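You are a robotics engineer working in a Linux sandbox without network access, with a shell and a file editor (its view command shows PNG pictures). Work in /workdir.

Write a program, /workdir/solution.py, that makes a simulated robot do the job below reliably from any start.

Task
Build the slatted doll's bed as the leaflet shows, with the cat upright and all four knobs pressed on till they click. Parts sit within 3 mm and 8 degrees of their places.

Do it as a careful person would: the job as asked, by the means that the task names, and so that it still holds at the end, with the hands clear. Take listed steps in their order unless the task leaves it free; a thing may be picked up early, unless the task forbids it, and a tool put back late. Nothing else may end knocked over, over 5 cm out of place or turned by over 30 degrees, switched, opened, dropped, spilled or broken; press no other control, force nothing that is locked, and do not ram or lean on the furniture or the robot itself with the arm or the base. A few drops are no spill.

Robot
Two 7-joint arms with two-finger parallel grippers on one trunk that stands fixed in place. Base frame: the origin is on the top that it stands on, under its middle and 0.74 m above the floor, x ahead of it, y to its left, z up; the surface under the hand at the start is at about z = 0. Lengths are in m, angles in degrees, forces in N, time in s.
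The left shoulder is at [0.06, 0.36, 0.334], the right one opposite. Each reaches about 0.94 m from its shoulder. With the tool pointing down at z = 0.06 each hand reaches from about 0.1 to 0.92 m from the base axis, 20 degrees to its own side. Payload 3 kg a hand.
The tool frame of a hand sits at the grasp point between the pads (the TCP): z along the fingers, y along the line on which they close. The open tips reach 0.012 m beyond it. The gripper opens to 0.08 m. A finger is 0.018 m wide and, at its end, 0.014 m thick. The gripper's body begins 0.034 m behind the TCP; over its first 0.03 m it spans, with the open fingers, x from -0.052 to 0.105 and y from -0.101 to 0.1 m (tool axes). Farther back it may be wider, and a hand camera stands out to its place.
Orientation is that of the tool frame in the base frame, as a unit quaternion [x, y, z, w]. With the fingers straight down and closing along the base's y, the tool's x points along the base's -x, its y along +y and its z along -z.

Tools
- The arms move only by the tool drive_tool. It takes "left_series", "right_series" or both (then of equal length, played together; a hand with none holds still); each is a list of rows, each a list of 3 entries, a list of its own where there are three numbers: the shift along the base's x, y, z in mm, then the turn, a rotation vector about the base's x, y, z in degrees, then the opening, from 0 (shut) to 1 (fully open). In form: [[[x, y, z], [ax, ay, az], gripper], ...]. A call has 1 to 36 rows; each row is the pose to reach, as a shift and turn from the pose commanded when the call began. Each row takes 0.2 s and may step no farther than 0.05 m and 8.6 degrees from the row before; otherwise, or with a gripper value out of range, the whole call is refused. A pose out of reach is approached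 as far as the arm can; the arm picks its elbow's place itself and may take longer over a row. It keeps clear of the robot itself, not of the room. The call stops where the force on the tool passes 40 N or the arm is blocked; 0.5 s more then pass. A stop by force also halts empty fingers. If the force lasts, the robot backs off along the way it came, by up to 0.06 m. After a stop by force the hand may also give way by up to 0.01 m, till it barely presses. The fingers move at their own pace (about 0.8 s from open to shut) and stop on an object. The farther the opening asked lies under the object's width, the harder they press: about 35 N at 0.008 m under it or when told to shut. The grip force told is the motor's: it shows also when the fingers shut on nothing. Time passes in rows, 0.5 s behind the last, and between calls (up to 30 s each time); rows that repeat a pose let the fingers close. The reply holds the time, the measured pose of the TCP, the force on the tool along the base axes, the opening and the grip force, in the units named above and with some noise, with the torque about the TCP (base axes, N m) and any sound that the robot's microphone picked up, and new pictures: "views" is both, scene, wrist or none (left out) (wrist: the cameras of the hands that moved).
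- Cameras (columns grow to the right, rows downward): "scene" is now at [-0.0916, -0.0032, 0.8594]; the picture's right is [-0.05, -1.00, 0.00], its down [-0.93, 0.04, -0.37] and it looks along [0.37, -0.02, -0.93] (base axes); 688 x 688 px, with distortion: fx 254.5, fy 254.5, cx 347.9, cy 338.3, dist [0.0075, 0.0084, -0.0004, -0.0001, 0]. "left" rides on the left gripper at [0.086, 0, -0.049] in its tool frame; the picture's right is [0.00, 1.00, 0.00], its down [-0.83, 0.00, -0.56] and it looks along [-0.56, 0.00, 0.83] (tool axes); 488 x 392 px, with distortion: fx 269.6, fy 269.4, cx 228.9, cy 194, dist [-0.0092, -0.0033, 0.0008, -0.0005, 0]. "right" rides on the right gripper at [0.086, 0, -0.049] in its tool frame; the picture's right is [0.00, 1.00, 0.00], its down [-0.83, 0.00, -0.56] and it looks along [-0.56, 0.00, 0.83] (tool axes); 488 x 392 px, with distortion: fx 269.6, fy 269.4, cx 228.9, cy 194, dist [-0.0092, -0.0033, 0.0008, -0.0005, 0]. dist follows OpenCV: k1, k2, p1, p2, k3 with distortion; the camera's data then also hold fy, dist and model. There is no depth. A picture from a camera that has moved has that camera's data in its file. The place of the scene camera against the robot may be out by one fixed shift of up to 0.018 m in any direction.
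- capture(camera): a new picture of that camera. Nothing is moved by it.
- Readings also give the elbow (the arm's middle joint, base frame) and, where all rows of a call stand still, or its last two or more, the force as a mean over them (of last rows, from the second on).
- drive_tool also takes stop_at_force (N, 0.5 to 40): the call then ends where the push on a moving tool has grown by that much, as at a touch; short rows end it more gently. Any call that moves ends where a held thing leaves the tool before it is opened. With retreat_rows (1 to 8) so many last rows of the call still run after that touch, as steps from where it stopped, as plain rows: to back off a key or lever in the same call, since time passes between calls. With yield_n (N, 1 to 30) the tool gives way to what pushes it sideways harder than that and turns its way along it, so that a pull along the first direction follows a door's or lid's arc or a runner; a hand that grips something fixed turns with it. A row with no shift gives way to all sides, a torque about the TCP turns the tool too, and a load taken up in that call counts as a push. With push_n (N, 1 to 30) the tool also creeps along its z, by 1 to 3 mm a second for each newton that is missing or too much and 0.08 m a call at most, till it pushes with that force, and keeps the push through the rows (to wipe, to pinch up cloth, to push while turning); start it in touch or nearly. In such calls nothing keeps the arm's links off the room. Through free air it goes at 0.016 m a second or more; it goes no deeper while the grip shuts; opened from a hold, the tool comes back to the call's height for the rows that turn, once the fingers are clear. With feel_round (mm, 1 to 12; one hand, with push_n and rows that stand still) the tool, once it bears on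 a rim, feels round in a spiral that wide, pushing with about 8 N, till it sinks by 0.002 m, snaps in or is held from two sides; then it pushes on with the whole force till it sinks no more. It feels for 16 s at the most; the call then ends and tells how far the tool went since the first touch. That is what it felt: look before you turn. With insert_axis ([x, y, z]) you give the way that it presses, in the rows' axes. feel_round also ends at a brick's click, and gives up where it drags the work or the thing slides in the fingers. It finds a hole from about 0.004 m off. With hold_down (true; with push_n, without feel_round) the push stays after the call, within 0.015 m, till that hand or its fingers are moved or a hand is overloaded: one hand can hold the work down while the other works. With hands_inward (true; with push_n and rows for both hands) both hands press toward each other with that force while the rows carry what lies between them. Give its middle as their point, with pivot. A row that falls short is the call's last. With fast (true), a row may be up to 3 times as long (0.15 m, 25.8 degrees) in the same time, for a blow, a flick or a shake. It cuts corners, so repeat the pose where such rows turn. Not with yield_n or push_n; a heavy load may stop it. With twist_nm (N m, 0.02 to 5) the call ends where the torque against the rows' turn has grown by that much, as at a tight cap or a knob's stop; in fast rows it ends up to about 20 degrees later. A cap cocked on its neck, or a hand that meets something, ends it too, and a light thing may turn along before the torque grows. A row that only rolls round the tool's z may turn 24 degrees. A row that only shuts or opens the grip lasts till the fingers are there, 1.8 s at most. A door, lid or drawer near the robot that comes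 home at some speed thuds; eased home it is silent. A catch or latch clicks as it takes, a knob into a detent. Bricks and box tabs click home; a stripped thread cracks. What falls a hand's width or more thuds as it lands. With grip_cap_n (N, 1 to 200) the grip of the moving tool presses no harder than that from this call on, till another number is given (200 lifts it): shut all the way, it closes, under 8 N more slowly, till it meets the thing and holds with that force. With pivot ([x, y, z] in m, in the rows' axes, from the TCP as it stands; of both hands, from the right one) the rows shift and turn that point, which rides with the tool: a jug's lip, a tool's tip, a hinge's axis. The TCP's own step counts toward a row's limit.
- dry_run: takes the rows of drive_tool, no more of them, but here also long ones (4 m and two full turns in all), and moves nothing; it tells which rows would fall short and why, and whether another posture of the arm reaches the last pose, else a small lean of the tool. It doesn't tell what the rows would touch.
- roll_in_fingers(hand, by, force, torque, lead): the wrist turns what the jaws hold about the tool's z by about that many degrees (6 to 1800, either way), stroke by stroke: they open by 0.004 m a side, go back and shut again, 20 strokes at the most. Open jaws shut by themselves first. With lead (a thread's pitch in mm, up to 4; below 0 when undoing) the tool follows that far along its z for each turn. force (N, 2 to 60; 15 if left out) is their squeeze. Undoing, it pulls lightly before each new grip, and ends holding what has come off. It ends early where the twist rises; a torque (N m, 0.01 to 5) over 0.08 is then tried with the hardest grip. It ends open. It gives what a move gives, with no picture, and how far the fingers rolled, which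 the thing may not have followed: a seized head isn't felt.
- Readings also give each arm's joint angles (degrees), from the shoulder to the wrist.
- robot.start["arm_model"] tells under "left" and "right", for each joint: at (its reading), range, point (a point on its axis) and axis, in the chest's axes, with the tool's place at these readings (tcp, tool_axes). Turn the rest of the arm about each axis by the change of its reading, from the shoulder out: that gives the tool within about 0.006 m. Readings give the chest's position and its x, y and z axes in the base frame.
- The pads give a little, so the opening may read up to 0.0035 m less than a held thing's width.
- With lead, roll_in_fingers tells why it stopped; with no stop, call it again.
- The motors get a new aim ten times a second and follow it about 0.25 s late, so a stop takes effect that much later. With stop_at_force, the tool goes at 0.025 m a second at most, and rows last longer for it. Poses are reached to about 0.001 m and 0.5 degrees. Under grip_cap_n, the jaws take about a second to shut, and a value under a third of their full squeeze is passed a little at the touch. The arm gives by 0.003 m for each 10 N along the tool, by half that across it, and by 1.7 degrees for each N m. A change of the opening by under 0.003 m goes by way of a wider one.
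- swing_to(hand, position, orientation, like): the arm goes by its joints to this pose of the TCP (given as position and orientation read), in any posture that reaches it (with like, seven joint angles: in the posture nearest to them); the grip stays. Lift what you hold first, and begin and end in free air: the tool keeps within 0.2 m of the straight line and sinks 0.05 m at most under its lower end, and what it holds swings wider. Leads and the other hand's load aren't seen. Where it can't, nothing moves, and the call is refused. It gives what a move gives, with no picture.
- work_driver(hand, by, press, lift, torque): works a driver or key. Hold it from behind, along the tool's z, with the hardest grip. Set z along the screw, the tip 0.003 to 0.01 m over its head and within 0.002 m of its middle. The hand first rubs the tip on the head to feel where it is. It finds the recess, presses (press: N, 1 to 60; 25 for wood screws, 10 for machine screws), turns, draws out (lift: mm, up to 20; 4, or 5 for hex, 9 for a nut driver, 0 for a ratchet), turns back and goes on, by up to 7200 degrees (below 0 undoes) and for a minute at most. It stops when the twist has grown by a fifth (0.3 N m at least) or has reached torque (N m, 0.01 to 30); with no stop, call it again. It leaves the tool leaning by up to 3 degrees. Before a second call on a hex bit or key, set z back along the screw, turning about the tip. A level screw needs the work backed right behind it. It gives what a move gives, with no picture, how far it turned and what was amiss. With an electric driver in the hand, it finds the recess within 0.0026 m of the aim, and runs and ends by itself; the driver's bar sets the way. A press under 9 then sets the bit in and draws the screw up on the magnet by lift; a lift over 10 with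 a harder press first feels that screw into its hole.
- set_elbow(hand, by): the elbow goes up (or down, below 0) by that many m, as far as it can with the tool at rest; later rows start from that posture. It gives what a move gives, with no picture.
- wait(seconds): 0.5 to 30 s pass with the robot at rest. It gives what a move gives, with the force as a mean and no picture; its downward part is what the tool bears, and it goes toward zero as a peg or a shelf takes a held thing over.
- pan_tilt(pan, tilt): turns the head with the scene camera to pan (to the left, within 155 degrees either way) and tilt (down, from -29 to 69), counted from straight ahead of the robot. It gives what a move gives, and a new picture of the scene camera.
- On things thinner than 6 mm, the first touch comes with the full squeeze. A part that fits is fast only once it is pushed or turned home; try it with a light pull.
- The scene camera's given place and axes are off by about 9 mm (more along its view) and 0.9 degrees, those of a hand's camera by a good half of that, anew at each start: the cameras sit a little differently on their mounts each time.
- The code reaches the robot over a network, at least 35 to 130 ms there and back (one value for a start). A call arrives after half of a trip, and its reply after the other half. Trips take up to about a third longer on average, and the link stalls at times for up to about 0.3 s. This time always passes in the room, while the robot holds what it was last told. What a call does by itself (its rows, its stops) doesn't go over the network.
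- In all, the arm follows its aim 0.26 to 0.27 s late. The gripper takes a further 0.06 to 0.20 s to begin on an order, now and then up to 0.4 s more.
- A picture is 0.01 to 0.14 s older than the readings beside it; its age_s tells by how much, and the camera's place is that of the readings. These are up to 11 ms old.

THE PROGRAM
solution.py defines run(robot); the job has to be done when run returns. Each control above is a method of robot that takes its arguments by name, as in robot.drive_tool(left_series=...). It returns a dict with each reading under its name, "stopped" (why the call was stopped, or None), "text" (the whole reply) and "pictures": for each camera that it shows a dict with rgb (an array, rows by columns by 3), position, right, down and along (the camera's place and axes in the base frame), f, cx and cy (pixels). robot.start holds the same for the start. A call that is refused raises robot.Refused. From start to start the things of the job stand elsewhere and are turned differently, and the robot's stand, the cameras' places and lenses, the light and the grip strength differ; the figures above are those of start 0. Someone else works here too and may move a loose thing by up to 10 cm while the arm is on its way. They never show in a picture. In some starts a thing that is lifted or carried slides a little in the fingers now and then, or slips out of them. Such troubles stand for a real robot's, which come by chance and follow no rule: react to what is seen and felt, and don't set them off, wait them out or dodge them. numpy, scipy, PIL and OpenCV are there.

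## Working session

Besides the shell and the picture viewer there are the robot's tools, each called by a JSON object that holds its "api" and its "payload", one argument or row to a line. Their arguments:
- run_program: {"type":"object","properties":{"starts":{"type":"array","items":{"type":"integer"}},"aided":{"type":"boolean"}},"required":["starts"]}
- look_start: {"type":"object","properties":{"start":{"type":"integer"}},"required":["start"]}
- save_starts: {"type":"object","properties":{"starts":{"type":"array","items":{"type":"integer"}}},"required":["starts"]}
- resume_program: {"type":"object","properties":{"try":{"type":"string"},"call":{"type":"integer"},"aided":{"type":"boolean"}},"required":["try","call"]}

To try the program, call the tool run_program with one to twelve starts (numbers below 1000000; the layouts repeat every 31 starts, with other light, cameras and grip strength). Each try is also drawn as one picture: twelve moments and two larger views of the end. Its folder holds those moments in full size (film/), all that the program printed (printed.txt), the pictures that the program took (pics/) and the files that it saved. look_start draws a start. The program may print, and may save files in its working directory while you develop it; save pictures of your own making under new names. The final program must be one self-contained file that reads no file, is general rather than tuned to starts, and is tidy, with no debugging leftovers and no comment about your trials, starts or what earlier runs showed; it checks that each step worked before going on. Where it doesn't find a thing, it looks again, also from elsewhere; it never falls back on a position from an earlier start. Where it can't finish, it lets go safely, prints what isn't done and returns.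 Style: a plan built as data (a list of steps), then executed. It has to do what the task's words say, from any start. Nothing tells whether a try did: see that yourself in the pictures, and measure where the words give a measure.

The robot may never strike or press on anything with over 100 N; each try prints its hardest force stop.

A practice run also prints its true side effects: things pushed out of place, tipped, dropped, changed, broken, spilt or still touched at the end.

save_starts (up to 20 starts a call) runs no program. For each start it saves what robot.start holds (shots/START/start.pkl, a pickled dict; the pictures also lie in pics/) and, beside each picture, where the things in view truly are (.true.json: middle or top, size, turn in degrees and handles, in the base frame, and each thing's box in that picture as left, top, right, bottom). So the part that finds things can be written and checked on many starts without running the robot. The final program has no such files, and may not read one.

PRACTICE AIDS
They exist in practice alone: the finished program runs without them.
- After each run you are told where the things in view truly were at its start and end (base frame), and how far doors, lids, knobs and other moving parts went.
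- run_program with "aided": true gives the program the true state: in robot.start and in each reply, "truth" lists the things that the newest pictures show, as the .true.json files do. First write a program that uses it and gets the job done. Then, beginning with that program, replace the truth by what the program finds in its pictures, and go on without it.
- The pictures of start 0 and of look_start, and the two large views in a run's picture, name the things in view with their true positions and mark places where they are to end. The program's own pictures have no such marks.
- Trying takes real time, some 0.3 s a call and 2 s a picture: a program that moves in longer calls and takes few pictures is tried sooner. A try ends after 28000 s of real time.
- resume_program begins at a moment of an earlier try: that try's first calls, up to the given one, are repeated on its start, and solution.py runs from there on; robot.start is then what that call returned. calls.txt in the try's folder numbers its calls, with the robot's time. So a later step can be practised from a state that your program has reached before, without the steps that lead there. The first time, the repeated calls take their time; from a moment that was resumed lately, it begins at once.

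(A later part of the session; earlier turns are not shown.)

```bash
cd /workdir && cat src/k_grasp.py src/l_eyes.py
```

```text
# ---------------------------------------------------------------- choosing grips

HOLDS = {LATH: ((0, 0), (0, 2)), SLAT: ((0, 0), (0, 1)), PANEL: ((0, 0), (0, 2)), TALL_POST: ((1, 0),),
         SHORT_POST: ((1, 0),), HEAD_RAIL: ((0, 0), (0, 2)), FOOT_RAIL: ((0, 0), (0, 2)), BALL: ((1, 0),), CAP: ((0, 0),)}
ROUND_CONTACT = {BALL: box((-13, -2, 19), (13, 2, 23)), CAP: box((-12, -2, 0), (12, 2, 14.2))}
STEEPEST_LEAN = 66.0
FINGER_GAPS = (0.008, 0.005, 0.003, 0.0017)


class Grips:
    """Ways to hold a part: the tool's poses in its axes, the widths between the pads, and how poor each hold is."""

    def __init__(self, tools, widths, costs):
        self.tools, self.widths, self.costs = np.reshape(tools, (-1, 4, 4)), np.atleast_1d(widths), np.atleast_1d(costs)

    def __add__(self, other):
        return Grips(*(np.concatenate([getattr(self, name), getattr(other, name)]) for name in ("tools", "widths", "costs")))


def face_grips(kind, piece, axis):
    """The grips that close on one piece of a part along one of its axes."""
    contact = ROUND_CONTACT.get(kind, kind.shape.boxes[piece])
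    middle, half, plane = contact.where[0, :3, 3], contact.half[0], [k for k in range(3) if k != axis]
    lines = []
    for k in range(3):
        step = np.clip(half[k] / 6, 0.0015, 0.008)
        count = int((half[k] + 0.006) / step) if k in plane else 0
        lines.append(np.arange(-count, count + 1) * step)
    spots = np.stack(np.meshgrid(*lines), -1).reshape(-1, 3)
    closing, first = np.eye(3)[axis], -np.eye(3)[plane[1]]
    tools, overlaps, offsets = [], [], []
    for spin in axes_about(axis, np.radians(np.arange(0, 360, 15))):
        axes = spin @ np.array([np.cross(closing, first), closing, first]).T
        pad = (PAD - PAD_MIDDLE) @ axes.T
        touch = np.clip((half[plane] - np.abs(spots[:, None, plane] + pad[:, plane])) / MM + 0.5, 0, 1).prod(2)
        tools += [pose(middle + spot - axes @ PAD_MIDDLE, axes) for spot in spots]
        overlaps.append(touch.sum(1))
        offsets.append(np.linalg.norm(touch @ pad, axis=1) / np.maximum(touch.sum(1), 1))
    tools, overlap, offset = np.array(tools), np.concatenate(overlaps), np.concatenate(offsets)
    share = overlap / overlap.max()
    keep = share > 0.36
    keep[keep] = room_at(tools[keep], PALM, kind.shape.boxes, 0.004) > 0.002
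    aside = np.linalg.norm((tools[:, :3, 3] + tools[:, :3, :3] @ PAD_MIDDLE)[:, :2], axis=1)
    costs = 5 * (1 - share) ** 2 + 40 * np.maximum(0, 0.52 - share) + (offset / 0.008) ** 2 + aside / 0.01 + 2.0 * (axis != 0)
    return Grips(tools[keep], np.full(keep.sum(), 2 * half[axis]), costs[keep])


@functools.cache
def grips_of(kind):
    faces = [face_grips(kind, piece, axis) for piece, axis in HOLDS[kind]]
    return sum(faces[1:], faces[0])


@functools.cache
def rough_grips_of(kind):
    """The same, and for bars the grips across two edges: good enough to carry a part to a better place."""
    grips, shape = grips_of(kind), kind.shape
    if kind.alike == ROUND or kind is PANEL:
        return grips
    faces = face_grips(kind, *HOLDS[kind][0])
    pads = faces.tools[:, :3, 3] + faces.tools[:, :3, :3] @ PAD_MIDDLE - shape.middle
    centred = np.linalg.norm(np.delete(pads, shape.long_axis, 1), axis=1) < 0.004
    for cant in (-45, -28, 28, 45):
        tools = shape.rolled(cant) @ faces.tools[centred]
        grips += Grips(tools, np.ptp(shape.corners @ tools[:, :3, 1].T, axis=0) - 0.001, faces.costs[centred] + 4)
    return grips


def press_grips(part):
    """Poses, in a lying part's axes, at which the shut fingertips bear on its top."""
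    body = part.boxes[part.boxes.half.prod(1).argmax()]
    top = np.append(body.where[0, :2, 3], apply(part.at, part.kind.shape.corners)[:, 2].max())
    tools, costs = [], []
    for yaw, lean, roll in itertools.product(range(0, 360, 15), (0, 15, -15, 30, -30, 45), (0, 12, -12, 24, -24)):
        axes = turn("z", yaw) @ turn("y", lean) @ turn("x", roll) @ DOWN
        tips = apply(axes, CORNERS * [0.009, 0.0145, 0] + [0, 0, 0.012])
        tools.append(inverse(part.at) @ shift(*top - tips[tips[:, 2] < tips[:, 2].min() + 1e-4].mean(0)) @ axes)
        costs.append(2.0 * (lean != 0) + 2.0 * (roll != 0))
    return Grips(tools, np.zeros(len(tools)), costs)


class Stance:
    """How an arm meets a part at a pose: the tool's pose, the grip, the part's width and how much wider it is
    for being canted, the jaws' opening, and the posture above."""

    def __init__(self, hand, at, tool, grip, width, excess, opening, above, rise):
        self.hand, self.at, self.tool, self.grip, self.width = hand, at, tool, grip, width
        self.excess, self.opening, self.above, self.rise = excess, opening, above, rise


class Site:
    """A pose at which one arm is to take up or set down a part, and what each grip costs there.

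    The costs start as low guesses, one for each grip, each turn that leaves the part alike and each cant: an angle
    by which the closing pads roll a lying part about its length. They are made exact as they come into question.
    """

    def __init__(self, arm, kind, at, grips, least_rise, ease, banned=(), cants=(0,)):
        self.arm, self.kind, self.grips, self.least_rise, self.ease = arm, kind, grips, least_rise, ease
        rolls = np.array([kind.shape.rolled(cant) for cant in cants] * kind.alike)
        self.turns = np.array([at @ turn("z", 360 * k / kind.alike) for k in range(kind.alike) for _ in cants])
        self.tools = self.turns @ rolls @ grips.tools[:, None]
        cants = np.radians(np.abs(np.tile(cants, kind.alike)))
        self.excess = grips.widths[:, None] * (0.8 * np.sin(cants) + np.cos(cants) - 1)
        self.top = apply(at, kind.shape.corners)[:, 2].max()
        self.costs = np.full(self.tools.shape[:2], np.inf)
        self.openings, self.stances = np.zeros(self.costs.shape), {}
        lean = np.degrees(np.arccos(np.clip(-self.tools[..., 2, 2], -1, 1)))
        slope = np.abs(self.tools[..., 2, :3])
        lowest = self.tools[..., 2, 3] - slope @ [0.009, 0.02, 0.012] - slope[..., 1] * grips.widths[:, None] / 2
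        usable = (lean < STEEPEST_LEAN) & (slope[..., 1] < 0.6) & (lowest > 0.0012)
        usable &= from_shoulder(arm.hand, self.tools) > LEAST_REACH
        extra = ((lean / 25) ** 2 + 12 * slope[..., 1] + (cants / 0.17) ** 2
                 + np.maximum(0, CROWDED - from_shoulder(OTHER[arm.hand], self.tools)) / 0.015)
        self.family = np.full(self.costs.shape, -1)
        keys = np.concatenate([self.tools[usable][:, :3, 1:3].reshape(-1, 6) * 20, self.tools[usable][:, :3, 3] / 0.06
                               - apply(at, kind.shape.middle) / 0.06], 1)
        self.family[usable] = np.unique(keys.round().astype(int), axis=0, return_inverse=True)[1].ravel()
        self.efforts = np.full(self.family.max() + 1, np.inf)
        for k in range(len(self.efforts)):
            members = self.family == k
            tool = self.tools[members][(grips.costs[:, None] + 0 * lean)[members].argmin()]
            if not any(distance < 0.05 and angle < 8 for distance, angle in (apart(tool, other) for other in banned)):
                self.efforts[k] = strain(postures(arm.hand, tool, 6.0)).min(initial=np.inf)
                self.costs[members] = self.efforts[k] + extra[members]

    def rises(self, tools):
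        return np.maximum(self.least_rise, self.top + 0.03 - tools[..., 2, 3])

    def check_room(self, cells):
        """Finds the widest opening that is free on the way down, for several grips at once."""
        tools, widths = self.tools[cells], self.grips.widths[cells[0]] + self.excess[cells]
        sweep = np.repeat(tools[:, None], 4, 1)
        sweep[..., 2, 3] += self.rises(tools)[:, None] * [0, 0.2, 0.55, 1]
        around = self.arm.things[self.arm.things.where[:, 2, 3] > -0.1] + self.arm.foreign + PEDESTALS
        free = np.minimum(room_at(sweep, PALM + WRIST.grown(0.005), self.arm.things, 0.013) - 0.002,
                          room_at(sweep, PALM + WRIST, self.arm.body, 0.013) - BODY_MARGIN + 0.004)
        best = np.full(len(tools), -1.0)
        for gap, width in itertools.product(FINGER_GAPS, np.unique(widths)):
            some = (widths == width) & (free > 0) & (best < min(gap, self.ease)) & (width + 2 * gap <= 0.08)
            if some.any():
                room = room_at(sweep[some], finger_boxes(width + 2 * gap), around, 0.013)
                least = np.minimum(np.minimum(room, gap), free[some])
                better = np.nonzero(some)[0][least > best[some]]
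                self.openings[cells[0][better], cells[1][better]] = width + 2 * gap
                best[some] = np.maximum(best[some], least)
        self.costs[cells] += np.where(best > 0.2 * self.ease, 4 * np.maximum(0, 1 - best / self.ease) ** 2, np.inf)

    def check_arm(self, cell):
        """Finds the arm's postures for one grip. Their strain counts for the grips that are much the same, too."""
        tool, rise, family = self.tools[cell], float(self.rises(self.tools[cell])), self.family[cell]
        joints = self.arm.posture(tool, limit=22.0)[0]
        column = None if joints is None else self.arm.column(tool, joints, (0, 0, rise))
        more = np.inf if column is None else max(0, strain(np.array(column)).max() - self.efforts[family])
        self.costs[self.family == family] += more
        self.efforts[family] += more
        if column is not None:
            self.stances[cell] = Stance(self.arm.hand, self.turns[cell[1]], tool, self.grips.tools[cell[0]],
                                        self.grips.widths[cell[0]], self.excess[cell], self.openings[cell], column[-1], rise)


def best_stances(sites, limit=30.0, extra=0.0):
    """The cost of the best grip that serves at all these sites, and its stance at each; or no stances."""
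    grips = sites[0].grips
    while True:
        totals = grips.costs + extra + sum(site.costs.min(1) for site in sites)
        order = np.argsort(totals)[:min(40, (totals < limit).sum())]
        if not len(order):
            return np.inf, None
        cells = [(int(order[0]), int(site.costs[order[0]].argmin())) for site in sites]
        rough = next((site for site, cell in zip(sites, cells) if not site.openings[cell]), None)
        unsure = next(((site, cell) for site, cell in zip(sites, cells) if cell not in site.stances), None)
        if rough:
            turns = rough.costs[order].argmin(1)
            new = rough.openings[order, turns] == 0
            rough.check_room((order[new], turns[new]))
        elif unsure:
            unsure[0].check_arm(unsure[1])
        else:
            return float(totals[order[0]]), [site.stances[cell] for site, cell in zip(sites, cells)]


# ---------------------------------------------------------------- moving about and looking

SURVEY = {"left": ((0.37, 0.1, 0, 15), (0.37, 0.4, 0, 15), (0.37, 0.7, 0, 15),
                   (0.28, 0.85, 180, 22), (0.28, 0.55, 180, 22), (0.28, 0.25, 180, 22)),
          "right": ((0.37, -0.5, 0, 15), (0.37, -0.2, 0, 15),
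                    (0.28, -0.05, 180, 22), (0.28, -0.35, 180, 22), (0.28, -0.62, 180, 22))}


class Mover:
    """Takes the arms about among what is known, one at a time, and looks at things."""

    def __init__(self, robot):
        self.rig, self.bench = Rig(robot), Bench()
        self.held, self.random = dict.fromkeys(HANDS), np.random.default_rng(0)

    def load(self, hand):
        return self.held[hand].boxes if self.held[hand] else Boxes()

    def arm(self, hand):
        other = OTHER[hand]
        return Arm(hand, self.bench.obstacles(), self.rig.boxes(other) + self.load(other).moved(self.rig.tool(other)),
                   self.rig.width(hand), self.load(hand))

    def lone_arm(self, hand):
        """The arm as it will stand once the other is parked."""
        return Arm(hand, self.bench.obstacles(), parked_boxes(OTHER[hand]), self.rig.width(hand), self.load(hand))

    def is_parked(self, hand):
        return np.abs(self.rig.joints(hand) - PARKED).max() < 8

    def travel(self, hand, joints, tool=None):
        """Goes to a posture on a free way; where the robot refuses one way, on another."""
        rig, refusals = self.rig, 0
        tool = tool_pose(hand, joints) if tool is None else tool
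        for _ in range(14):
            way = self.arm(hand).way(rig.joints(hand), joints, self.random, refusals % 2) if refusals < 4 else None
            if way is None:
                break
            try:
                if all(rig.swing(hand, posture) for posture in way[:-1]):
                    rig.swing(hand, joints, tool)
            except Refusal:
                note(" refused", end="")  #DEV
                refusals += 1
            distance, angle = apart(rig.tool(hand), tool)
            if distance < 0.006 and angle < 2:
                return
        raise Trouble(f"there is no free way for the {hand} arm")

    def park(self, hand):
        if not self.is_parked(hand):
            self.travel(hand, PARKED)

    def look(self, hand, target, distance, azimuths, lean=15.0):
        """A picture of a point from about such a place, or from the next best that the arm gets to; or None."""
        arm, options = self.lone_arm(hand), []
        for azimuth, turned, leaned, farther in itertools.product(
                np.atleast_1d(azimuths), (0, 25, -25, 50, -50), (0, 12, -12, 25, -25), (0, 0.05, 0.11)):
            tool = camera_pose(target, distance + farther, azimuth + turned, lean + leaned)
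            options.append((abs(turned) / 15 + abs(leaned) / 10 + farther / 0.03, tool))
        costs, tools = (np.array(values) for values in zip(*options))
        free = (np.minimum(*arm.hand_room(tools)) > 0.018) & (from_shoulder(OTHER[hand], tools) > CROWDED)
        blockers = arm.foreign + PEDESTALS + self.bench.known()[gaps(self.bench.known(), Boxes(shift(*target), (0, 0, 0))) > 0.004]
        ranked = []
        for cost, tool in sorted(zip(costs[free], tools[free]), key=lambda item: item[0]):
            if len(ranked) >= 4 and cost > sorted(item[0] for item in ranked)[1]:
                break
            joints, effort = arm.posture(tool, limit=7.0)
            if joints is not None and not hidden(np.array([target]), (tool @ MOUNT)[:3, 3], blockers)[0]:
                ranked.append((cost + effort + np.abs(joints - self.rig.joints(hand)).max() / 90, joints))
        for _, joints in sorted(ranked, key=lambda item: item[0])[:4]:
            try:
                self.park(OTHER[hand])
                self.travel(hand, joints)
                return self.rig.view(hand)
            except Dropped:
                raise
            except Trouble as trouble:
                note("  look:", trouble)  #DEV
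                continue
        return None

    def look_round(self, hand, target, distance, azimuths, lean):
        """Pictures of a point from these sides: by this hand, or by the other where it can't get there."""
        views = {azimuth: self.look(hand, target, distance, azimuth, lean) for azimuth in azimuths}
        views = [view or self.look(OTHER[hand], target, distance, azimuth, lean) for azimuth, view in views.items()]
        return [view for view in views if view]

    def look_over(self):
        """Pictures of the whole table."""
        views = [self.look(hand, (x, y, 0), 0.42 / np.cos(np.radians(lean)), azimuth, lean)
                 for hand in HANDS for x, y, azimuth, lean in SURVEY[hand]]
        return [view for view in views if view]

    def survey(self):
        """Looks the whole table over, calibrates both cameras on the frame, and takes stock of the parts."""
        rig, bench = self.rig, self.bench
        for hand in HANDS:
            rig.slide(hand, (0, 0, max(0.001, 0.37 - rig.tool(hand)[2, 3])), 0.04)
        views = self.look_over()
        found = find(views, FRAME, Boxes(), least=0.2)
        if not found:
            raise Trouble("the frame is nowhere to be seen")
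        frame = calibrate(views, found[0][1], Boxes())[0]
        middle = apply(frame, (0, 0, FRAME_TOP * MM))
        close = [self.look(hand, middle, distance, azimuth, lean) for hand in HANDS[::-1]
                 for azimuth, distance, lean in ((0, 0.25, 12), (90, 0.21, 28), (180, 0.25, 12), (270, 0.21, 28))]
        views += [view for view in close if view]
        frame = calibrate(views, frame, Boxes())[0]
        frame = max((track_frame(views[-6:], at, Boxes()) for at in (frame, frame @ turn("z", 180))),
                    key=lambda found: found[1])[0]
        frame, agreement = calibrate(views, frame, Boxes())
        note("calibrated", round(agreement, 2), sum(view is not None for view in close), rig.reading["t"])  #DEV
        bench.frame = Thing(FRAME, frame)
        bench.take_stock(views)
        if not bench.is_complete():
            note("lacking", {k.name: bench.lacking(k) for k in KIT if bench.lacking(k)})  #DEV
            self.review(HANDS[0], bench.frame.middle)

    def inspect(self, hand, point, distance):
        """Looks at the surroundings of a point from all sides, and brings what is known of them up to date."""
        bench, target = self.bench, np.append(np.clip(point[:2], *WHOLE_TABLE), 0.025)
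        views = (self.look_round(hand, target, distance, (180, 0), 15.0)
                 + self.look_round(hand, target, 0.85 * distance, (-45, 45, 135, -135), 35.0))
        region = np.clip(target[:2] + np.array([[-0.75], [0.75]]) * distance, *WHOLE_TABLE)
        bench.update(views, region)
        for kind in KIT if views else ():
            bench.find_fallen(views, kind, region)
        bench.sort_clutter()

    def review(self, hand, point):
        """Inspects a place. While parts are lacking it looks again: over the whole table, then closely where parts
        were missed, at the frame and the holder, and at what it took for clutter."""
        bench = self.bench
        self.inspect(hand, point, 0.32)
        if not bench.is_complete():
            note("  whole table")  #DEV
            views = self.look_over()
            bench.update(views, WHOLE_TABLE)
            for kind in KIT:
                bench.find_loose(views, kind)
            bench.sort_clutter()
        patches = sorted(bench.clutter.where[:, :3, 3], key=lambda patch: np.linalg.norm(patch - point))[:3]
        for spot in [thing.middle for thing in bench.missed[-2:] + [bench.frame, bench.holder] if thing] + patches:
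            if not bench.is_complete():
                self.inspect(hand, spot, 0.26)
```

```bash
cd /workdir && cat src/m_route.py
```

```text
# ---------------------------------------------------------------- which part goes where next, and by which hand

HOVER = 0.014
AT_REST, IN_SEAT = 0.004, 0.0015
COST_LIMIT = 40.0
CANTS = (0, -4, 4, -8, 8)
DRAGS = {FRAME: (0.03, 0.06, 0.1, 0.15), HOLDER: (0.02, 0.03, 0.041)}
PART_DRAGS = (0.012, 0.025, 0.05, 0.08, 0.12, 0.17)
HOLDER_LEEWAY = 0.042


class Move:
    """A part's way in one hand: from a stance at it to a stance at a seat, or at a resting place on the table.
    Without a target it is only taken up, and where it goes is planned afterwards."""

    def __init__(self, cost, part, source, target=None, seat=None, place=None):
        self.cost, self.part, self.source, self.target, self.seat, self.place = cost, part, source, target, seat, place


class Drag:
    """A thing's slide over the table: by a grip on a part that is stuck in it, or with the fingertips on its top."""

    def __init__(self, cost, thing, offset, handle, stance):
        self.cost, self.thing, self.offset, self.handle, self.stance = cost, thing, offset, handle, stance


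def cost_of(move):
    return move.cost if move else COST_LIMIT + 20


def relay_cost(part):
    """What it counts against a way that the part is put down on it. The panel hardly stands on its edge."""
    return 25.0 if part.kind is PANEL else 5.0


class Router:
    """Plans moves on the bench as it is at one moment, each for one arm while the other is parked."""

    def __init__(self, bench, banned):
        self.bench, self.banned, self.sites = bench, banned, {}

    def after(self, steps, *kept):
        """The router for the bench as it will be once these steps are done, but for some parts kept loose."""
        bench, kinds = copy.copy(self.bench), [step.kind for step in steps]
        bench.built = bench.built + [Thing(step.kind, seat) for step in steps for seat in self.bench.open_seats(step)]
        bench.loose = [part for part in bench.loose if part.kind not in kinds or part in kept]
        return Router(bench, self.banned)

    def site(self, key, hand, kind, at, rise, ease, left_out, grips, cants=(0,)):
        if (key, hand, grips) not in self.sites:
            arm = Arm(hand, self.bench.obstacles(*left_out), parked_boxes(OTHER[hand]))
            self.sites[key, hand, grips] = Site(arm, kind, at, grips or grips_of(kind), rise, ease, self.banned[hand], cants)
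        return self.sites[key, hand, grips]

    def at_rest(self, hand, part, *left_out, grips=None):
        can_roll = (part in self.bench.loose and grips is None and part.kind.alike < ROUND and part.kind is not PANEL
                    and abs(part.at[2, part.kind.shape.long_axis]) < 0.9)
        return self.site(part, hand, part.kind, part.at, 0.04, AT_REST, (part,) + left_out, grips, CANTS if can_roll else (0,))

    def at_seat(self, hand, step, seat, grips=None):
        there = [part for part in self.bench.built if part.at is seat]
        return self.site(id(seat), hand, step.kind, self.bench.frame.at @ seat, step.joint.depth + HOVER, IN_SEAT, there, grips)

    def at_built(self, hand, part):
        return self.site(part, hand, part.kind, self.bench.frame.at @ part.at, 0.04, IN_SEAT, [part], None)

    def hold_on(self, part):
        """The best stance for a grip on a part that is built in, or None."""
        found = [best_stances([self.at_built(hand, part)], COST_LIMIT) for hand in HANDS]
        stances = min(found, key=lambda item: item[0])[1]
        return stances and stances[0]

    def can_take(self, part):
        return any(best_stances([self.at_rest(hand, part)], COST_LIMIT / 2)[1] for hand in HANDS)

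    def straight(self, step, part, seats, *left_out):
        """The cheapest move that takes a part straight to one of these seats, or None."""
        best = None
        for hand, seat in itertools.product(HANDS, seats):
            cost, stances = best_stances([self.at_rest(hand, part, *left_out), self.at_seat(hand, step, seat)],
                                         min(COST_LIMIT, cost_of(best)))
            best = Move(cost, part, *stances, seat) if stances else best
        return best

    def resting_places(self, part, most=10):
        """For each way a part can rest, poses on the table that have much room round them and lie well for both
        arms. The best come first."""
        kind, places = part.kind, []
        grid = np.array([shift(x, y) for x in np.arange(0.14, 0.58, 0.025) for y in np.arange(-0.6, 0.75, 0.025)])
        around = self.bench.obstacles(part) + MAST + PEDESTALS
        tall = around[around.where[:, 2, 3] + around.half[:, 2] > 0.035].grown(0.025)
        for number, rest in enumerate(kind.rests):
            centred, found, kept = shift(*-apply(rest, kind.shape.middle)[:2]) @ rest, [], []
            for yaw in range(0, 360 // kind.alike if abs(rest[2, 2]) > 0.9 else 360, 45):
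                poses = grid @ turn("z", yaw) @ centred
                room = room_at(poses, kind.shape.boxes, around + tall, 0.05)
                costs = np.linalg.norm(grid[:, :2, 3] - [0.36, 0], axis=1) - 10 * room + 0.25 * number
                found += list(zip(costs[room > 0.015], poses[room > 0.015]))
            for cost, at in sorted(found, key=lambda item: item[0]):
                if all(distance > 0.1 or angle > 30 for distance, angle in (apart(at, other) for _, other in kept)):
                    kept.append((cost, at))
                    if len(kept) == most:
                        break
            places += kept
        return [Thing(kind, at) for _, at in sorted(places, key=lambda item: item[0])]

    def relay(self, step, part, later):
        """The cheapest move of a part to a resting place from which, by that later router, it gets to a seat."""
        hands = [hand for hand in HANDS if best_stances([self.at_rest(hand, part)], COST_LIMIT)[1]]
        moves = []
        for place in self.resting_places(part) if hands else ():
            for hand in hands:
                cost, stances = best_stances([self.at_rest(hand, part), self.at_rest(hand, place, part)], COST_LIMIT)
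                onward = stances and later.straight(step, place, self.bench.open_seats(step), part)
                moves += [Move(cost + onward.cost, part, *stances, place=place)] if onward else []
            if len(moves) >= 4:
                break
        return min(moves, key=cost_of, default=None)

    def pluck(self, part):
        """The cheapest move that gets a part up from where it is at all, or None."""
        found = [best_stances([self.at_rest(hand, part, grips=rough_grips_of(part.kind))], COST_LIMIT) for hand in HANDS]
        return min((Move(cost, part, *stances) for cost, stances in found if stances), key=cost_of, default=None)

    def prospect(self, step, part):
        """What it would cost to get a part into one of a step's seats, straight or by way of the table."""
        seats = self.bench.open_seats(step)
        taking, seating = (min(best_stances([site], COST_LIMIT)[0] for site in sites) for sites in (
            [self.at_rest(hand, part) for hand in HANDS], [self.at_seat(hand, step, seat) for hand in HANDS for seat in seats]))
        if taking + seating > COST_LIMIT:
            return np.inf
        return min(cost_of(self.straight(step, part, seats)), taking + seating + 5 + relay_cost(part))

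    def handles(self, thing):
        """What a thing can be dragged by, as (cost, part, stance), the cheapest first."""
        bench, found = self.bench, []
        for hand in HANDS:
            if thing is bench.frame:
                sites = [(part, self.at_built(hand, part)) for part in bench.built if part.kind is LATH]
            elif thing is bench.holder:
                sites = [(part, self.at_rest(hand, part)) for part in bench.loose if part.in_holder and part.kind is not PANEL]
            else:
                sites = [(thing, self.at_rest(hand, thing, grips=press_grips(thing)))] if thing.middle[2] < 0.012 else []
            for part, site in sites:
                cost, stances = best_stances([site], COST_LIMIT / 2)
                found += [(cost + 3 * (part.kind is SLAT), part, stances[0])] if stances else []
        return sorted(found, key=lambda item: item[0])

    def drags(self, thing):
        """The drags of a thing, the shortest first, on which it and the arm keep clear of all else."""
        bench, handles = self.bench, self.handles(thing)
        riders = bench.riders(thing)
        others, load = bench.obstacles(*riders), bench.known(*(other for other in bench.things() if other not in riders))
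        around = others + MAST + PEDESTALS
        least = min(gaps(load, around).min() - 0.001, 0.004)
        for distance, angle in itertools.product(DRAGS.get(thing.kind, PART_DRAGS) if handles else (), range(0, 360, 20)):
            offset = apply(turn("z", angle), (distance, 0, 0))
            way = np.array([shift(*offset * share) for share in np.linspace(0, 1, int(distance / 0.01) + 2)])
            is_too_far = thing.kind is HOLDER and np.linalg.norm(thing.middle + offset - bench.holder_home) > HOLDER_LEEWAY
            if is_too_far or gaps(load.moved(way), around).min() < least:
                continue
            options = []
            for cost, handle, stance in handles:
                arm = Arm(stance.hand, others, parked_boxes(OTHER[stance.hand]), stance.opening)
                things, body = arm.hand_room(way @ stance.tool)
                joints = arm.posture(stance.tool, stance.above, 40.0)[0]
                if (things.min() > min(things[0] - 0.001, 0.004) and body.min() > min(body[0] - 0.001, BODY_MARGIN)
                        and joints is not None and arm.column(stance.tool, joints, offset)):
                    lever = stance.tool[:3, 3] - thing.middle
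                    cost += abs(np.cross(lever, unit(offset))[2]) / 0.01 + 2 * abs(stance.tool[:3, 0] @ unit(offset))
                    options.append(Drag(cost, thing, offset, handle, stance))
            if options:
                yield min(options, key=cost_of)

    def best_drag(self, steps, part, things):
        """The drag of one of these things that best opens a part's way into a seat of the last of the steps."""
        now, best = self.after(steps[:-1], part).prospect(steps[-1], part), None
        for drag in itertools.chain(*(self.drags(thing) for thing in things if thing)):
            bench = self.bench.slid(drag.thing, drag.offset)
            there = bench.loose[self.bench.loose.index(part)]
            then = Router(bench, self.banned).after(steps[:-1], there).prospect(steps[-1], there)
            drag.cost = then + drag.cost / 4 + 30 * np.linalg.norm(drag.offset)
            best = drag if then < now - 5 and drag.cost < cost_of(best) else best
            if cost_of(best) < 12:
                break
        return best

    def rescue(self, steps):
        """A move or a drag for the sake of a part for a later one of these steps, which would be shut in by then."""
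        bench = self.bench
        for number, step in list(enumerate(steps))[1:]:
            for part in (part for part in bench.parts(step.kind) if not part.is_free):
                later, move = self.after(steps[:number]), None
                if part.kind is PANEL and part.in_holder:
                    if later.prospect(step, part) > COST_LIMIT / 2:
                        move = self.best_drag(steps[:number + 1], part, [bench.holder])
                elif gaps(part.boxes, bench.frame.boxes, 0.2).min() < 0.13 and not later.can_take(part):
                    move = self.relay(step, part, later)
                    if not move:
                        continue
                if move:
                    return move
                part.is_free = True
        return None

    def way_out(self, step):
        """For a step that has no next move: a drag, or else a part taken up anyhow to be put in a better place."""
        bench, parts = self.bench, self.bench.parts(step.kind)
        if not any(best_stances([self.at_seat(hand, step, seat)], COST_LIMIT / 2)[1]
                   for hand in HANDS for seat in bench.open_seats(step)):
            return self.best_drag([step], min(parts, key=lambda part: cost_of(self.pluck(part))), [bench.frame])
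        move = min(map(self.pluck, parts), key=cost_of)
        for part in parts if cost_of(move) > COST_LIMIT / 2 else ():
            things = [bench.holder] if part.in_holder else [part, bench.holder]
            move = min(move, self.best_drag([step], part, things + [bench.frame]), key=cost_of)
        return move

    def next_move(self, step):
        """The next move for a step. Parts and seats that would be harder to get at later on come first."""
        parts, seats, full = self.bench.parts(step.kind), self.bench.open_seats(step), self.after([step])
        moves = [move for move in (self.straight(step, part, seats) for part in parts) if move]
        if len(seats) > 1 and moves:
            part = min(moves, key=lambda move: 1.2 * move.cost - cost_of(full.straight(step, move.part, seats))).part
            moves = [move for move in (self.straight(step, part, [seat]) for seat in seats) if move]
            moves = [min(moves, key=lambda move: move.cost - 0.8 * min(
                [COST_LIMIT] + [best_stances([full.at_seat(hand, step, move.seat)])[0] for hand in HANDS]))]
        if not moves or moves[0].cost > COST_LIMIT / 2:
            for part in [move.part for move in moves] or parts:
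                move = self.relay(step, part, self)
                moves += [Move(move.cost + relay_cost(part), part, move.source, move.target, place=move.place)] if move else []
        return min(moves, key=cost_of, default=None)

    def onward(self, hand, held, width, step):
        """The move for a part that is in the hand: to a seat of this step, if there is one, or else back into the
        holder or to the table."""
        grips, moves = Grips(inverse(held.at), width, 0.0), []
        for seat in self.bench.open_seats(step) if step else ():
            cost, stances = best_stances([self.at_seat(hand, step, seat, grips)], COST_LIMIT)
            moves += [Move(cost, held, None, stances[0], seat)] if stances else []
        if not moves and held.origin.in_holder and (held.kind is PANEL or not held.is_askew):
            cost, stances = best_stances([self.at_rest(hand, held.origin, grips=grips)], COST_LIMIT)
            moves += [Move(cost, held, None, stances[0], place=held.origin)] if stances else []
        for place in () if moves else self.resting_places(held):
            rolls = [place.at @ held.kind.shape.rolled(cant) for cant in (0, -28, 28, -45, 45)]
            at = min(rolls, key=lambda at: round(abs((at @ grips.tools[0])[2, 1]), 1))
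            release = Thing(held.kind, shift(z=-rest_height(held.kind, at)) @ at)
            cost, stances = best_stances([self.at_rest(hand, release, grips=grips)], COST_LIMIT)
            moves += [Move(cost + len(moves) / 2, held, None, stances[0], place=place)] if stances else []
        return min(moves, key=cost_of, default=None)
```

```bash
cd /workdir && cat src/n_build.py
```

```text
# ---------------------------------------------------------------- taking parts up and building them in

DOWNWARD = np.array([0.0, 0.0, -1.0])
SEATED_SPREAD = (0.0005, 0.001, 0.003, 0.03, 0.005, 0.005)
IN_HAND_SPREAD = (0.002, 0.002, 0.002, 0.03, 0.03, 0.03)
LEVEL_TOLERANCE = 0.0028
MOST_MOVES, MOST_FAILURES = 30, 8


class Joint:
    """How a part goes into its place, by heights above it (given in mm): at which it can first touch, under which it
    is safe to let go, and under which it surely is in."""

    def __init__(self, depth, safe, sure, clicks=False):
        self.depth, self.safe, self.sure, self.clicks = depth * MM, safe * MM, sure * MM, clicks


SOCKET = Joint(12, 7, 4)


class Misplaced(Trouble):
    """Something near a point is not as it was last seen."""

    def __init__(self, words, point):
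        super().__init__(words)
        self.point = point


def squared(at, grip):
    """A part's pose in the tool's axes after the pads have centred it and turned it square to them."""
    closing = at[:3, :3] @ grip[:3, 1]
    pad = apply(at @ grip, PAD_MIDDLE)
    square = Rotation.align_vectors([(0, 1, 0)], [closing])[0].as_matrix()
    return shift(pad[0], 0, pad[2]) @ pose(axes=square) @ shift(*-pad) @ at


class Builder(Mover):
    """Carries out the moves that the router plans."""

    def __init__(self, robot):
        super().__init__(robot)
        self.banned, self.active = {hand: [] for hand in HANDS}, HANDS[0]
        self.alarms, self.to_press, self.plainness = [], [], 0.0

    def router(self):
        return Router(self.bench, self.banned)

    def go_above(self, stance):
        self.park(OTHER[stance.hand])
        try:
            self.travel(stance.hand, stance.above, shift(z=stance.rise) @ stance.tool)
        except Dropped:
            raise
        except Trouble:
            self.banned[stance.hand].append(stance.tool)
            raise

    def locate(self, view, part):
        """Fixes a part's pose from one picture, and tells whether that shows it well enough. Where the part was
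        missed once and found again, a poor picture raises no second alarm."""
        blockers = self.bench.known(part)
        at, score = part.followed([view], blockers, 0.005)
        painted, shown = paint_share([view], part.kind, at, blockers)
        note(" seen %.2f p%.2f s%.1f" % (score, painted, shown), (at - part.at)[:2, 3].round(4) / MM, end="")  #DEV
        is_new = all(np.linalg.norm(part.middle - spot) > 0.004 for spot in self.alarms)
        if score < 0.33 and shown > 0.35 and (painted < 0.5 or score < 0.2) and is_new:
            self.alarms.append(part.middle)
            self.bench.miss(part)
            raise Misplaced(f"a {part.kind.name} is not where it was", part.middle)
        part.at = at if score > 0.36 else part.at
        return score > 0.36

    def aim_at(self, part, stance):
        """Looks at a part from the side and from above, and gives the tool's pose for gripping it."""
        hand, closing = stance.hand, stance.tool[:3, 1]
        across, hold = unit(np.cross(closing, UP)), inverse(part.at) @ stance.tool
        azimuth = np.degrees(np.arctan2(closing[1], closing[0]))
        side = self.look(hand, part.middle, 0.11 + 0.7 * part.kind.shape.radius, (azimuth, azimuth + 180), 30.0)
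        is_sided = side and self.locate(side, part)
        from_side = part.at
        self.go_above(stance)
        self.locate(self.rig.view(hand), part)
        if is_sided:
            part.at = shift(*across * (across @ (from_side - part.at)[:3, 3])) @ part.at
        return part.at @ hold

    def back_off(self, stance, level):
        """Opens the jaws, and draws the hand up from the level at which it grips."""
        rig, hand = self.rig, stance.hand
        rig.set_jaws(hand, stance.opening)
        rig.slide(hand, (0, 0, level + stance.rise - rig.tool(hand)[2, 3]))

    def grip(self, part, stance, slack=0.0):
        """Goes down to a part, loose or built in, and shuts the jaws on it; they may close by a slack more than
        its width lets expect. Gives the level of the tool."""
        rig, bench, hand = self.rig, self.bench, stance.hand
        if not 0 <= rig.jaws[hand] - stance.opening < 0.001:
            rig.set_jaws(hand, stance.opening)
        if part in bench.built:
            hold = inverse(bench.frame.at) @ stance.tool
            self.go_above(stance)
            self.sight(hand)
            tool = bench.frame.at @ hold
        else:
            tool = self.aim_at(part, stance)
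        rig.place_tool(hand, shift(z=stance.rise) @ tool)
        stopped = rig.slide(hand, tool[:3, 3] - rig.tool(hand)[:3, 3], 0.005, stop_at_force=8)
        if apart(rig.tool(hand), tool)[0] > 0.003:
            self.banned[hand].append(tool)
            self.back_off(stance, tool[2, 3])
            raise Misplaced(f"the hand did not get down to a {part.kind.name} ({stopped})", tool[:3, 3])
        rig.set_jaws(hand, 0)
        note(" w%.1f" % ((rig.width(hand) - stance.width) / MM), stopped or "", end="")  #DEV
        if not -0.0036 - slack < rig.width(hand) - stance.width < stance.excess + 0.002:
            self.back_off(stance, tool[2, 3])
            raise Misplaced(f"the fingers did not close on a {part.kind.name}", tool[:3, 3])
        return tool[2, 3]

    def take(self, move):
        """Grips a loose part and lifts it; out of its socket only if the holder doesn't come along."""
        rig, part, stance, is_rough = self.rig, move.part, move.source, move.target is None
        hand, alike = stance.hand, inverse(part.at) @ stance.at
        level = self.grip(part, stance, is_rough * stance.width / 2)
        held = Thing(part.kind, squared(inverse(rig.tool(hand)) @ part.at @ alike, stance.grip))
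        held.origin, held.is_askew = part, is_rough or rig.width(hand) > stance.width + 0.0005
        if part.in_holder:
            rig.rows(hand, np.outer(np.minimum(np.arange(1, 11), 6), (0, 0, 0.0026)))
            note(" Fz", rig.force(hand)[2], end="")  #DEV
            if rig.force(hand)[2] < -2.2:
                rig.slide(hand, (0, 0, level - rig.tool(hand)[2, 3]), 0.002, stop_at_force=8)
                self.back_off(stance, level)
                raise Misplaced(f"a {part.kind.name} sticks in the holder", self.bench.holder.middle)
        self.bench.loose.remove(part)
        self.held[hand], rig.holding[hand] = held, rig.width(hand)
        self.plainness = self.shows_in_hand(hand, rig.view(hand))
        rig.slide(hand, (0, 0, level + stance.rise - rig.tool(hand)[2, 3]))

    def shows_in_hand(self, hand, view):
        """How plainly the hand's own camera shows its part where it should be."""
        held = self.held[hand]
        return follow_freely([view], held.kind, view.tool @ held.at, Boxes(), IN_HAND_SPREAD, 1.0)[1]

    def drag(self, move):
        """Slides a thing over the table, and looks where it has got to."""
        rig, stance, hand = self.rig, move.stance, move.stance.hand
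        if move.handle is move.thing:
            stance.opening = 0.0
            rig.set_jaws(hand, 0)
            tool = self.aim_at(move.thing, stance)
            rig.place_tool(hand, shift(z=0.012) @ tool)
            rig.slide(hand, DOWNWARD * 0.016, 0.001, stop_at_force=2)
            note(" press", ((rig.tool(hand) - tool)[:3, 3] / MM).round(1), end="")  #DEV
            level, options = tool[2, 3], dict(push_n=3, insert_axis=DOWNWARD.tolist())
        else:
            level, options = self.grip(move.handle, stance), dict(stop_at_force=15)
        start = rig.tool(hand)
        stopped = rig.slide(hand, move.offset, 0.005, **options)
        offset = (rig.tool(hand) - start)[:3, 3] * [1, 1, 0]
        note(" slid", (offset / MM).round(1), rig.force(hand), stopped, end="")  #DEV
        self.back_off(stance, level)
        self.bench = self.bench.slid(move.thing, offset)
        self.review(hand, move.thing.middle + offset)

    def sight(self, hand):
        """Measures the frame from where the hand hovers over it, and gives the picture."""
        bench, view = self.bench, self.rig.view(hand)
        at, score = track_frame([view], bench.frame.at, bench.known(bench.frame) + self.load(hand).moved(view.tool))
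        note(" | frame %.2f" % score, ((at - bench.frame.at)[:2, 3] / MM).round(1), round(apart(at, bench.frame.at)[1], 2), end="")  #DEV
        if score < 0.55:
            raise Misplaced("the frame is not where it was", bench.frame.middle)
        bench.frame.at = at
        return view

    def press(self, hand, forces):
        """Presses down, ever harder, till a knob clicks."""
        for force in forces:
            if not self.rig.has_clicked():
                self.rig.slide(hand, DOWNWARD * 0.008, 0.001, stop_at_force=force)
                note(" press", force, (self.rig.tool(hand)[:3, 3] / MM).round(1), end="")  #DEV

    def lower(self, hand, goal, joint):
        """Lowers the held part into a joint, feeling for the way in where it lands beside it. Tells whether it
        went in; if not, it is lifted again. Its height reads too high if it has slid in the fingers."""
        rig, held = self.rig, self.held[hand]

        def height():
            return 0.0 if rig.has_clicked() else (rig.tool(hand) @ held.at)[2, 3] - goal[2, 3]

        self.heed_pops()
        rig.place_tool(hand, shift(z=joint.depth + 0.008) @ goal @ inverse(held.at))
        rig.slide(hand, DOWNWARD * (height() + 0.003), 0.001, stop_at_force=4)
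        note(" >", ((rig.tool(hand) @ held.at - goal)[:3, 3] / MM).round(1), end="")  #DEV
        for reach, limit in ((3, joint.sure), (5, joint.safe)):
            if height() > limit:
                t = rig.reading["t"]  #DEV
                rig.rows(hand, np.zeros((3, 3)), push_n=4, feel_round=reach, insert_axis=DOWNWARD.tolist())
                note(" feel", round(rig.reading["t"] - t), ((rig.tool(hand) @ held.at - goal)[:3, 3] / MM).round(1), end="")  #DEV
        if joint.clicks and height() < joint.safe:
            self.press(hand, (8, 14))
        note("", rig.sounds or "", end="")  #DEV
        if -0.002 < height() < joint.safe:
            return True
        rig.slide(hand, (0, 0, max(joint.depth + HOVER - height(), HOVER)), 0.004)
        return False

    def insert(self, hand, step, turned):
        """Lowers the held part into its seat, in two tries at the most. A lath that has swung round in the
        fingers would feel as if it were in, so the picture has to show it in place."""
        for _ in range(2):
            view = self.sight(hand)
            note(" hand %.2f/%.2f" % (self.shows_in_hand(hand, view), self.plainness), end="")  #DEV
            if step.kind is LATH and self.shows_in_hand(hand, view) < min(0.42, 0.6 * self.plainness):
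                break
            if self.lower(hand, self.bench.frame.at @ turned, step.joint):
                return
        self.held[hand].is_askew = True
        raise Trouble(f"a {step.kind.name} would not go in")

    def heed_pops(self):
        """A pop tells that some knob has come off its click: all that are on are then to be pressed again."""
        if "pop" in self.rig.sounds:
            self.to_press = [part for part in self.bench.built if part.kind in (BALL, CAP)]
        self.rig.sounds.clear()

    def press_anew(self, knob, stance, forces):
        """Grips a knob that sits on its dowel, and presses it. Tells whether it clicked."""
        self.active = stance.hand
        level = self.grip(knob, stance)
        self.press(stance.hand, forces)
        self.back_off(stance, level)
        return self.rig.has_clicked()

    def let_go(self, stance, at):
        """Opens the jaws on a part that rests at a pose, and draws the hand up clear of it."""
        rig, hand = self.rig, stance.hand
        top = apply(at, self.held[hand].kind.shape.corners)[:, 2].max()
        self.held[hand] = None
        rig.set_jaws(hand, stance.opening)
        rig.slide(hand, (0, 0, max(0.02, top + 0.032 - rig.tool(hand)[2, 3])))

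    def set_down(self, move):
        """Puts the held part back into the holder, or lowers it till it touches the table."""
        rig, stance, hand = self.rig, move.target, move.target.hand
        held = self.held[hand]
        self.go_above(stance)
        if not move.place.in_holder:
            rig.slide(hand, DOWNWARD * (stance.rise - 0.012), stop_at_force=8)
            rig.slide(hand, DOWNWARD * 0.018, 0.001, stop_at_force=3)
            note(" down", ((rig.tool(hand) @ held.at - stance.at)[:3, 3] / MM).round(1), end="")  #DEV
        elif not self.lower(hand, stance.at, SOCKET):
            held.origin.in_holder = False
            raise Trouble(f"a {held.kind.name} would not go back into the holder")
        self.let_go(stance, stance.at)
        self.bench.loose.append(move.place)
        if held.is_askew:
            self.review(hand, move.place.middle)

    def deliver(self, move, step):
        """Takes the held part to where a move ends. A knob that doesn't click counts as loose till it does."""
        bench, stance = self.bench, move.target
        if move.seat is None:
            return self.set_down(move)
        turned = inverse(bench.frame.at) @ stance.at
        self.go_above(stance)
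        self.insert(stance.hand, step, turned)
        self.let_go(stance, bench.frame.at @ turned)
        if step.joint.clicks and not self.rig.has_clicked():
            self.heed_pops()
            bench.loose.append(Thing(step.kind, stance.at))
            if not self.press_anew(bench.loose[-1], stance, (8, 14)):
                raise Trouble(f"a {step.kind.name} has not clicked on")
            bench.loose.pop()
        self.heed_pops()
        bench.built.append(Thing(step.kind, move.seat))
        if not step.joint.clicks:
            self.check(step)

    def choose(self, steps):
        """The next move for the first of the steps that are left."""
        router, step, held = self.router(), steps[0], self.held[self.active]
        parts = self.bench.parts(step.kind)
        if held:
            is_wanted = held.kind is step.kind and not held.is_askew
            move = router.onward(self.active, held, self.rig.width(self.active), step if is_wanted else None)
        elif parts:
            move = router.rescue(steps) or router.next_move(step) or router.way_out(step)
        else:
            raise Misplaced(f"a {step.kind.name} is nowhere to be seen", self.bench.frame.middle)
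        if move is None:
            self.banned = {hand: [] for hand in HANDS}
            raise Misplaced(f"no hand can bring a {step.kind.name} to its seat", (parts + [self.bench.frame])[0].middle)
        return move

    def advance(self, steps):
        """Makes one move for the first of the steps that are left."""
        if self.to_press and not self.held[self.active]:
            stance = self.router().hold_on(self.to_press[0])
            if not stance:
                raise Trouble("no hand can press a knob again")
            note("\nPRESS", stance.hand[0], round(self.rig.reading["t"]), end="")  #DEV
            self.press_anew(self.to_press[0], stance, (8,))
            note("", self.rig.sounds, end="")  #DEV
            self.to_press.pop(0)
            return self.heed_pops()
        move = self.choose(steps)
        if isinstance(move, Drag):
            note("\nDRAG", move.thing.kind.name, (move.offset / MM).round(), move.handle.kind.name, move.stance.hand[0], round(self.rig.reading["t"]), "c%.1f" % move.cost, end="")  #DEV
            self.active = move.stance.hand
            return self.drag(move)
        note("\n" + move.part.kind.name, "pluck" if move.target is None else "rest" if move.seat is None else (move.seat[:2, 3] / MM).round(), (move.target or move.source).hand[0], round(self.rig.reading["t"]), "c%.1f" % move.cost, end="")  #DEV
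        if move.source:
            self.active = move.source.hand
            self.take(move)
        if move.target and not (move.seat is not None and self.held[self.active].is_askew):
            self.deliver(move, steps[0])

    def fit_at_seat(self, views, part, spread):
        """A built part's pose in these pictures, how sure that is, and how far its corners are off their level."""
        shape, seat, blockers = part.kind.shape, self.bench.frame.at @ part.at, self.bench.known(part)
        upright = pose(apply(seat, shape.middle), seat[:3, [1, 2, 0]])
        at, score = max((follow_freely(views, part.kind, start, blockers, spread, EXPECTED) for start in
                         (seat, search(views, shape, seat, blockers, 0.008, 3.0, plane=upright)[0])), key=lambda found: found[1])
        note(" | %.2f" % score, (apply(inverse(seat) @ at, shape.middle) / MM - shape.middle / MM).round(1), "%.1f" % (np.abs(apply(at - seat, shape.corners)[:, 2]).max() / MM), end="")  #DEV
        return at, score, np.abs(apply(at - seat, shape.corners)[:, 2]).max()

    def check(self, step):
        """Looks whether a step's parts sit in their seats. One that doesn't counts as loose again, or as lacking."""
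        bench, views = self.bench, []
        doubtful = [part for part in bench.built if part.kind is step.kind]
        for aside in (0, 50, -50):
            sides = [(yaw_of(bench.frame.at) + aside, yaw_of(bench.frame.at) + aside + 180)]
            middles = [apply(bench.frame.at, part.middle) for part in doubtful]
            for view in self.look_round(self.active, np.mean(middles, 0), 0.2, sides, 45.0) if doubtful else ():
                at, score = track_frame([view], bench.frame.at, bench.known(bench.frame))
                note("\n CHECK frame %.2f" % score, end="")  #DEV
                bench.frame.at = at if score > 0.55 else bench.frame.at
                fits = [self.fit_at_seat([view], part, SEATED_SPREAD) for part in doubtful]
                doubtful = [part for part, (_, score, off) in zip(doubtful, fits) if score < 0.5 or off > LEVEL_TOLERANCE]
                views.append(view)
        for part in doubtful if len(views) > 1 else ():
            at, score, off = self.fit_at_seat(views, part, FREE_SPREAD)
            painted, shown = paint_share(views, part.kind, bench.frame.at @ part.at, bench.known(part))
            note(" ALL painted %.2f" % painted, end="")  #DEV
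            if score > LIKELY and off > LEVEL_TOLERANCE:
                bench.built.remove(part)
                bench.loose.append(Thing(part.kind, at))
            elif score <= LIKELY and painted < 0.5 < shown:
                bench.built.remove(part)
        if any(part not in bench.built for part in doubtful):
            raise Misplaced(f"a {step.kind.name} is not in its seat", bench.frame.middle)

    def carry_out(self, steps):
        """Does the first of the steps that are left, trying again after whatever goes wrong on the way."""
        moves, failures = 0, 0
        while self.bench.open_seats(steps[0]) or self.to_press:
            moves += 1
            if moves > MOST_MOVES:
                raise Trouble(f"no way was found to {steps[0].name}")
            try:
                self.advance(steps)
            except Trouble as trouble:
                note("\n !", repr(trouble), self.rig.reading["t"], self.rig.tool(self.active)[:3, 3].round(3))  #DEV
                failures += 1
                if failures > MOST_FAILURES:
                    raise
                self.recover(trouble)

    def recover(self, trouble):
        """Finds out how things stand after a trouble."""
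        hand = self.active
        if isinstance(trouble, Dropped):
            self.held[hand] = None
            self.rig.set_jaws(hand, 0.04)
            self.review(hand, self.rig.tool(hand)[:3, 3])
        elif isinstance(trouble, Misplaced):
            try:
                self.review(hand, trouble.point)
            except Dropped as drop:
                self.recover(drop)

    def stand_clear(self):
        """Puts down what is still held, and takes both hands away from the work."""
        rig, hand = self.rig, self.active
        with contextlib.suppress(Trouble):
            move = self.held[hand] and self.router().onward(hand, self.held[hand], rig.width(hand), None)
            if move:
                self.set_down(move)
        with contextlib.suppress(Trouble):
            if rig.holding[hand]:
                rig.slide(hand, DOWNWARD * rig.tool(hand)[2, 3], 0.004, stop_at_force=3)
                rig.set_jaws(hand, rig.width(hand) + 0.012)
                rig.slide(hand, (0, 0, 0.06))
        self.held[hand] = None
        for hand in (hand, OTHER[hand]):
            with contextlib.suppress(Trouble):
                self.park(hand)
```

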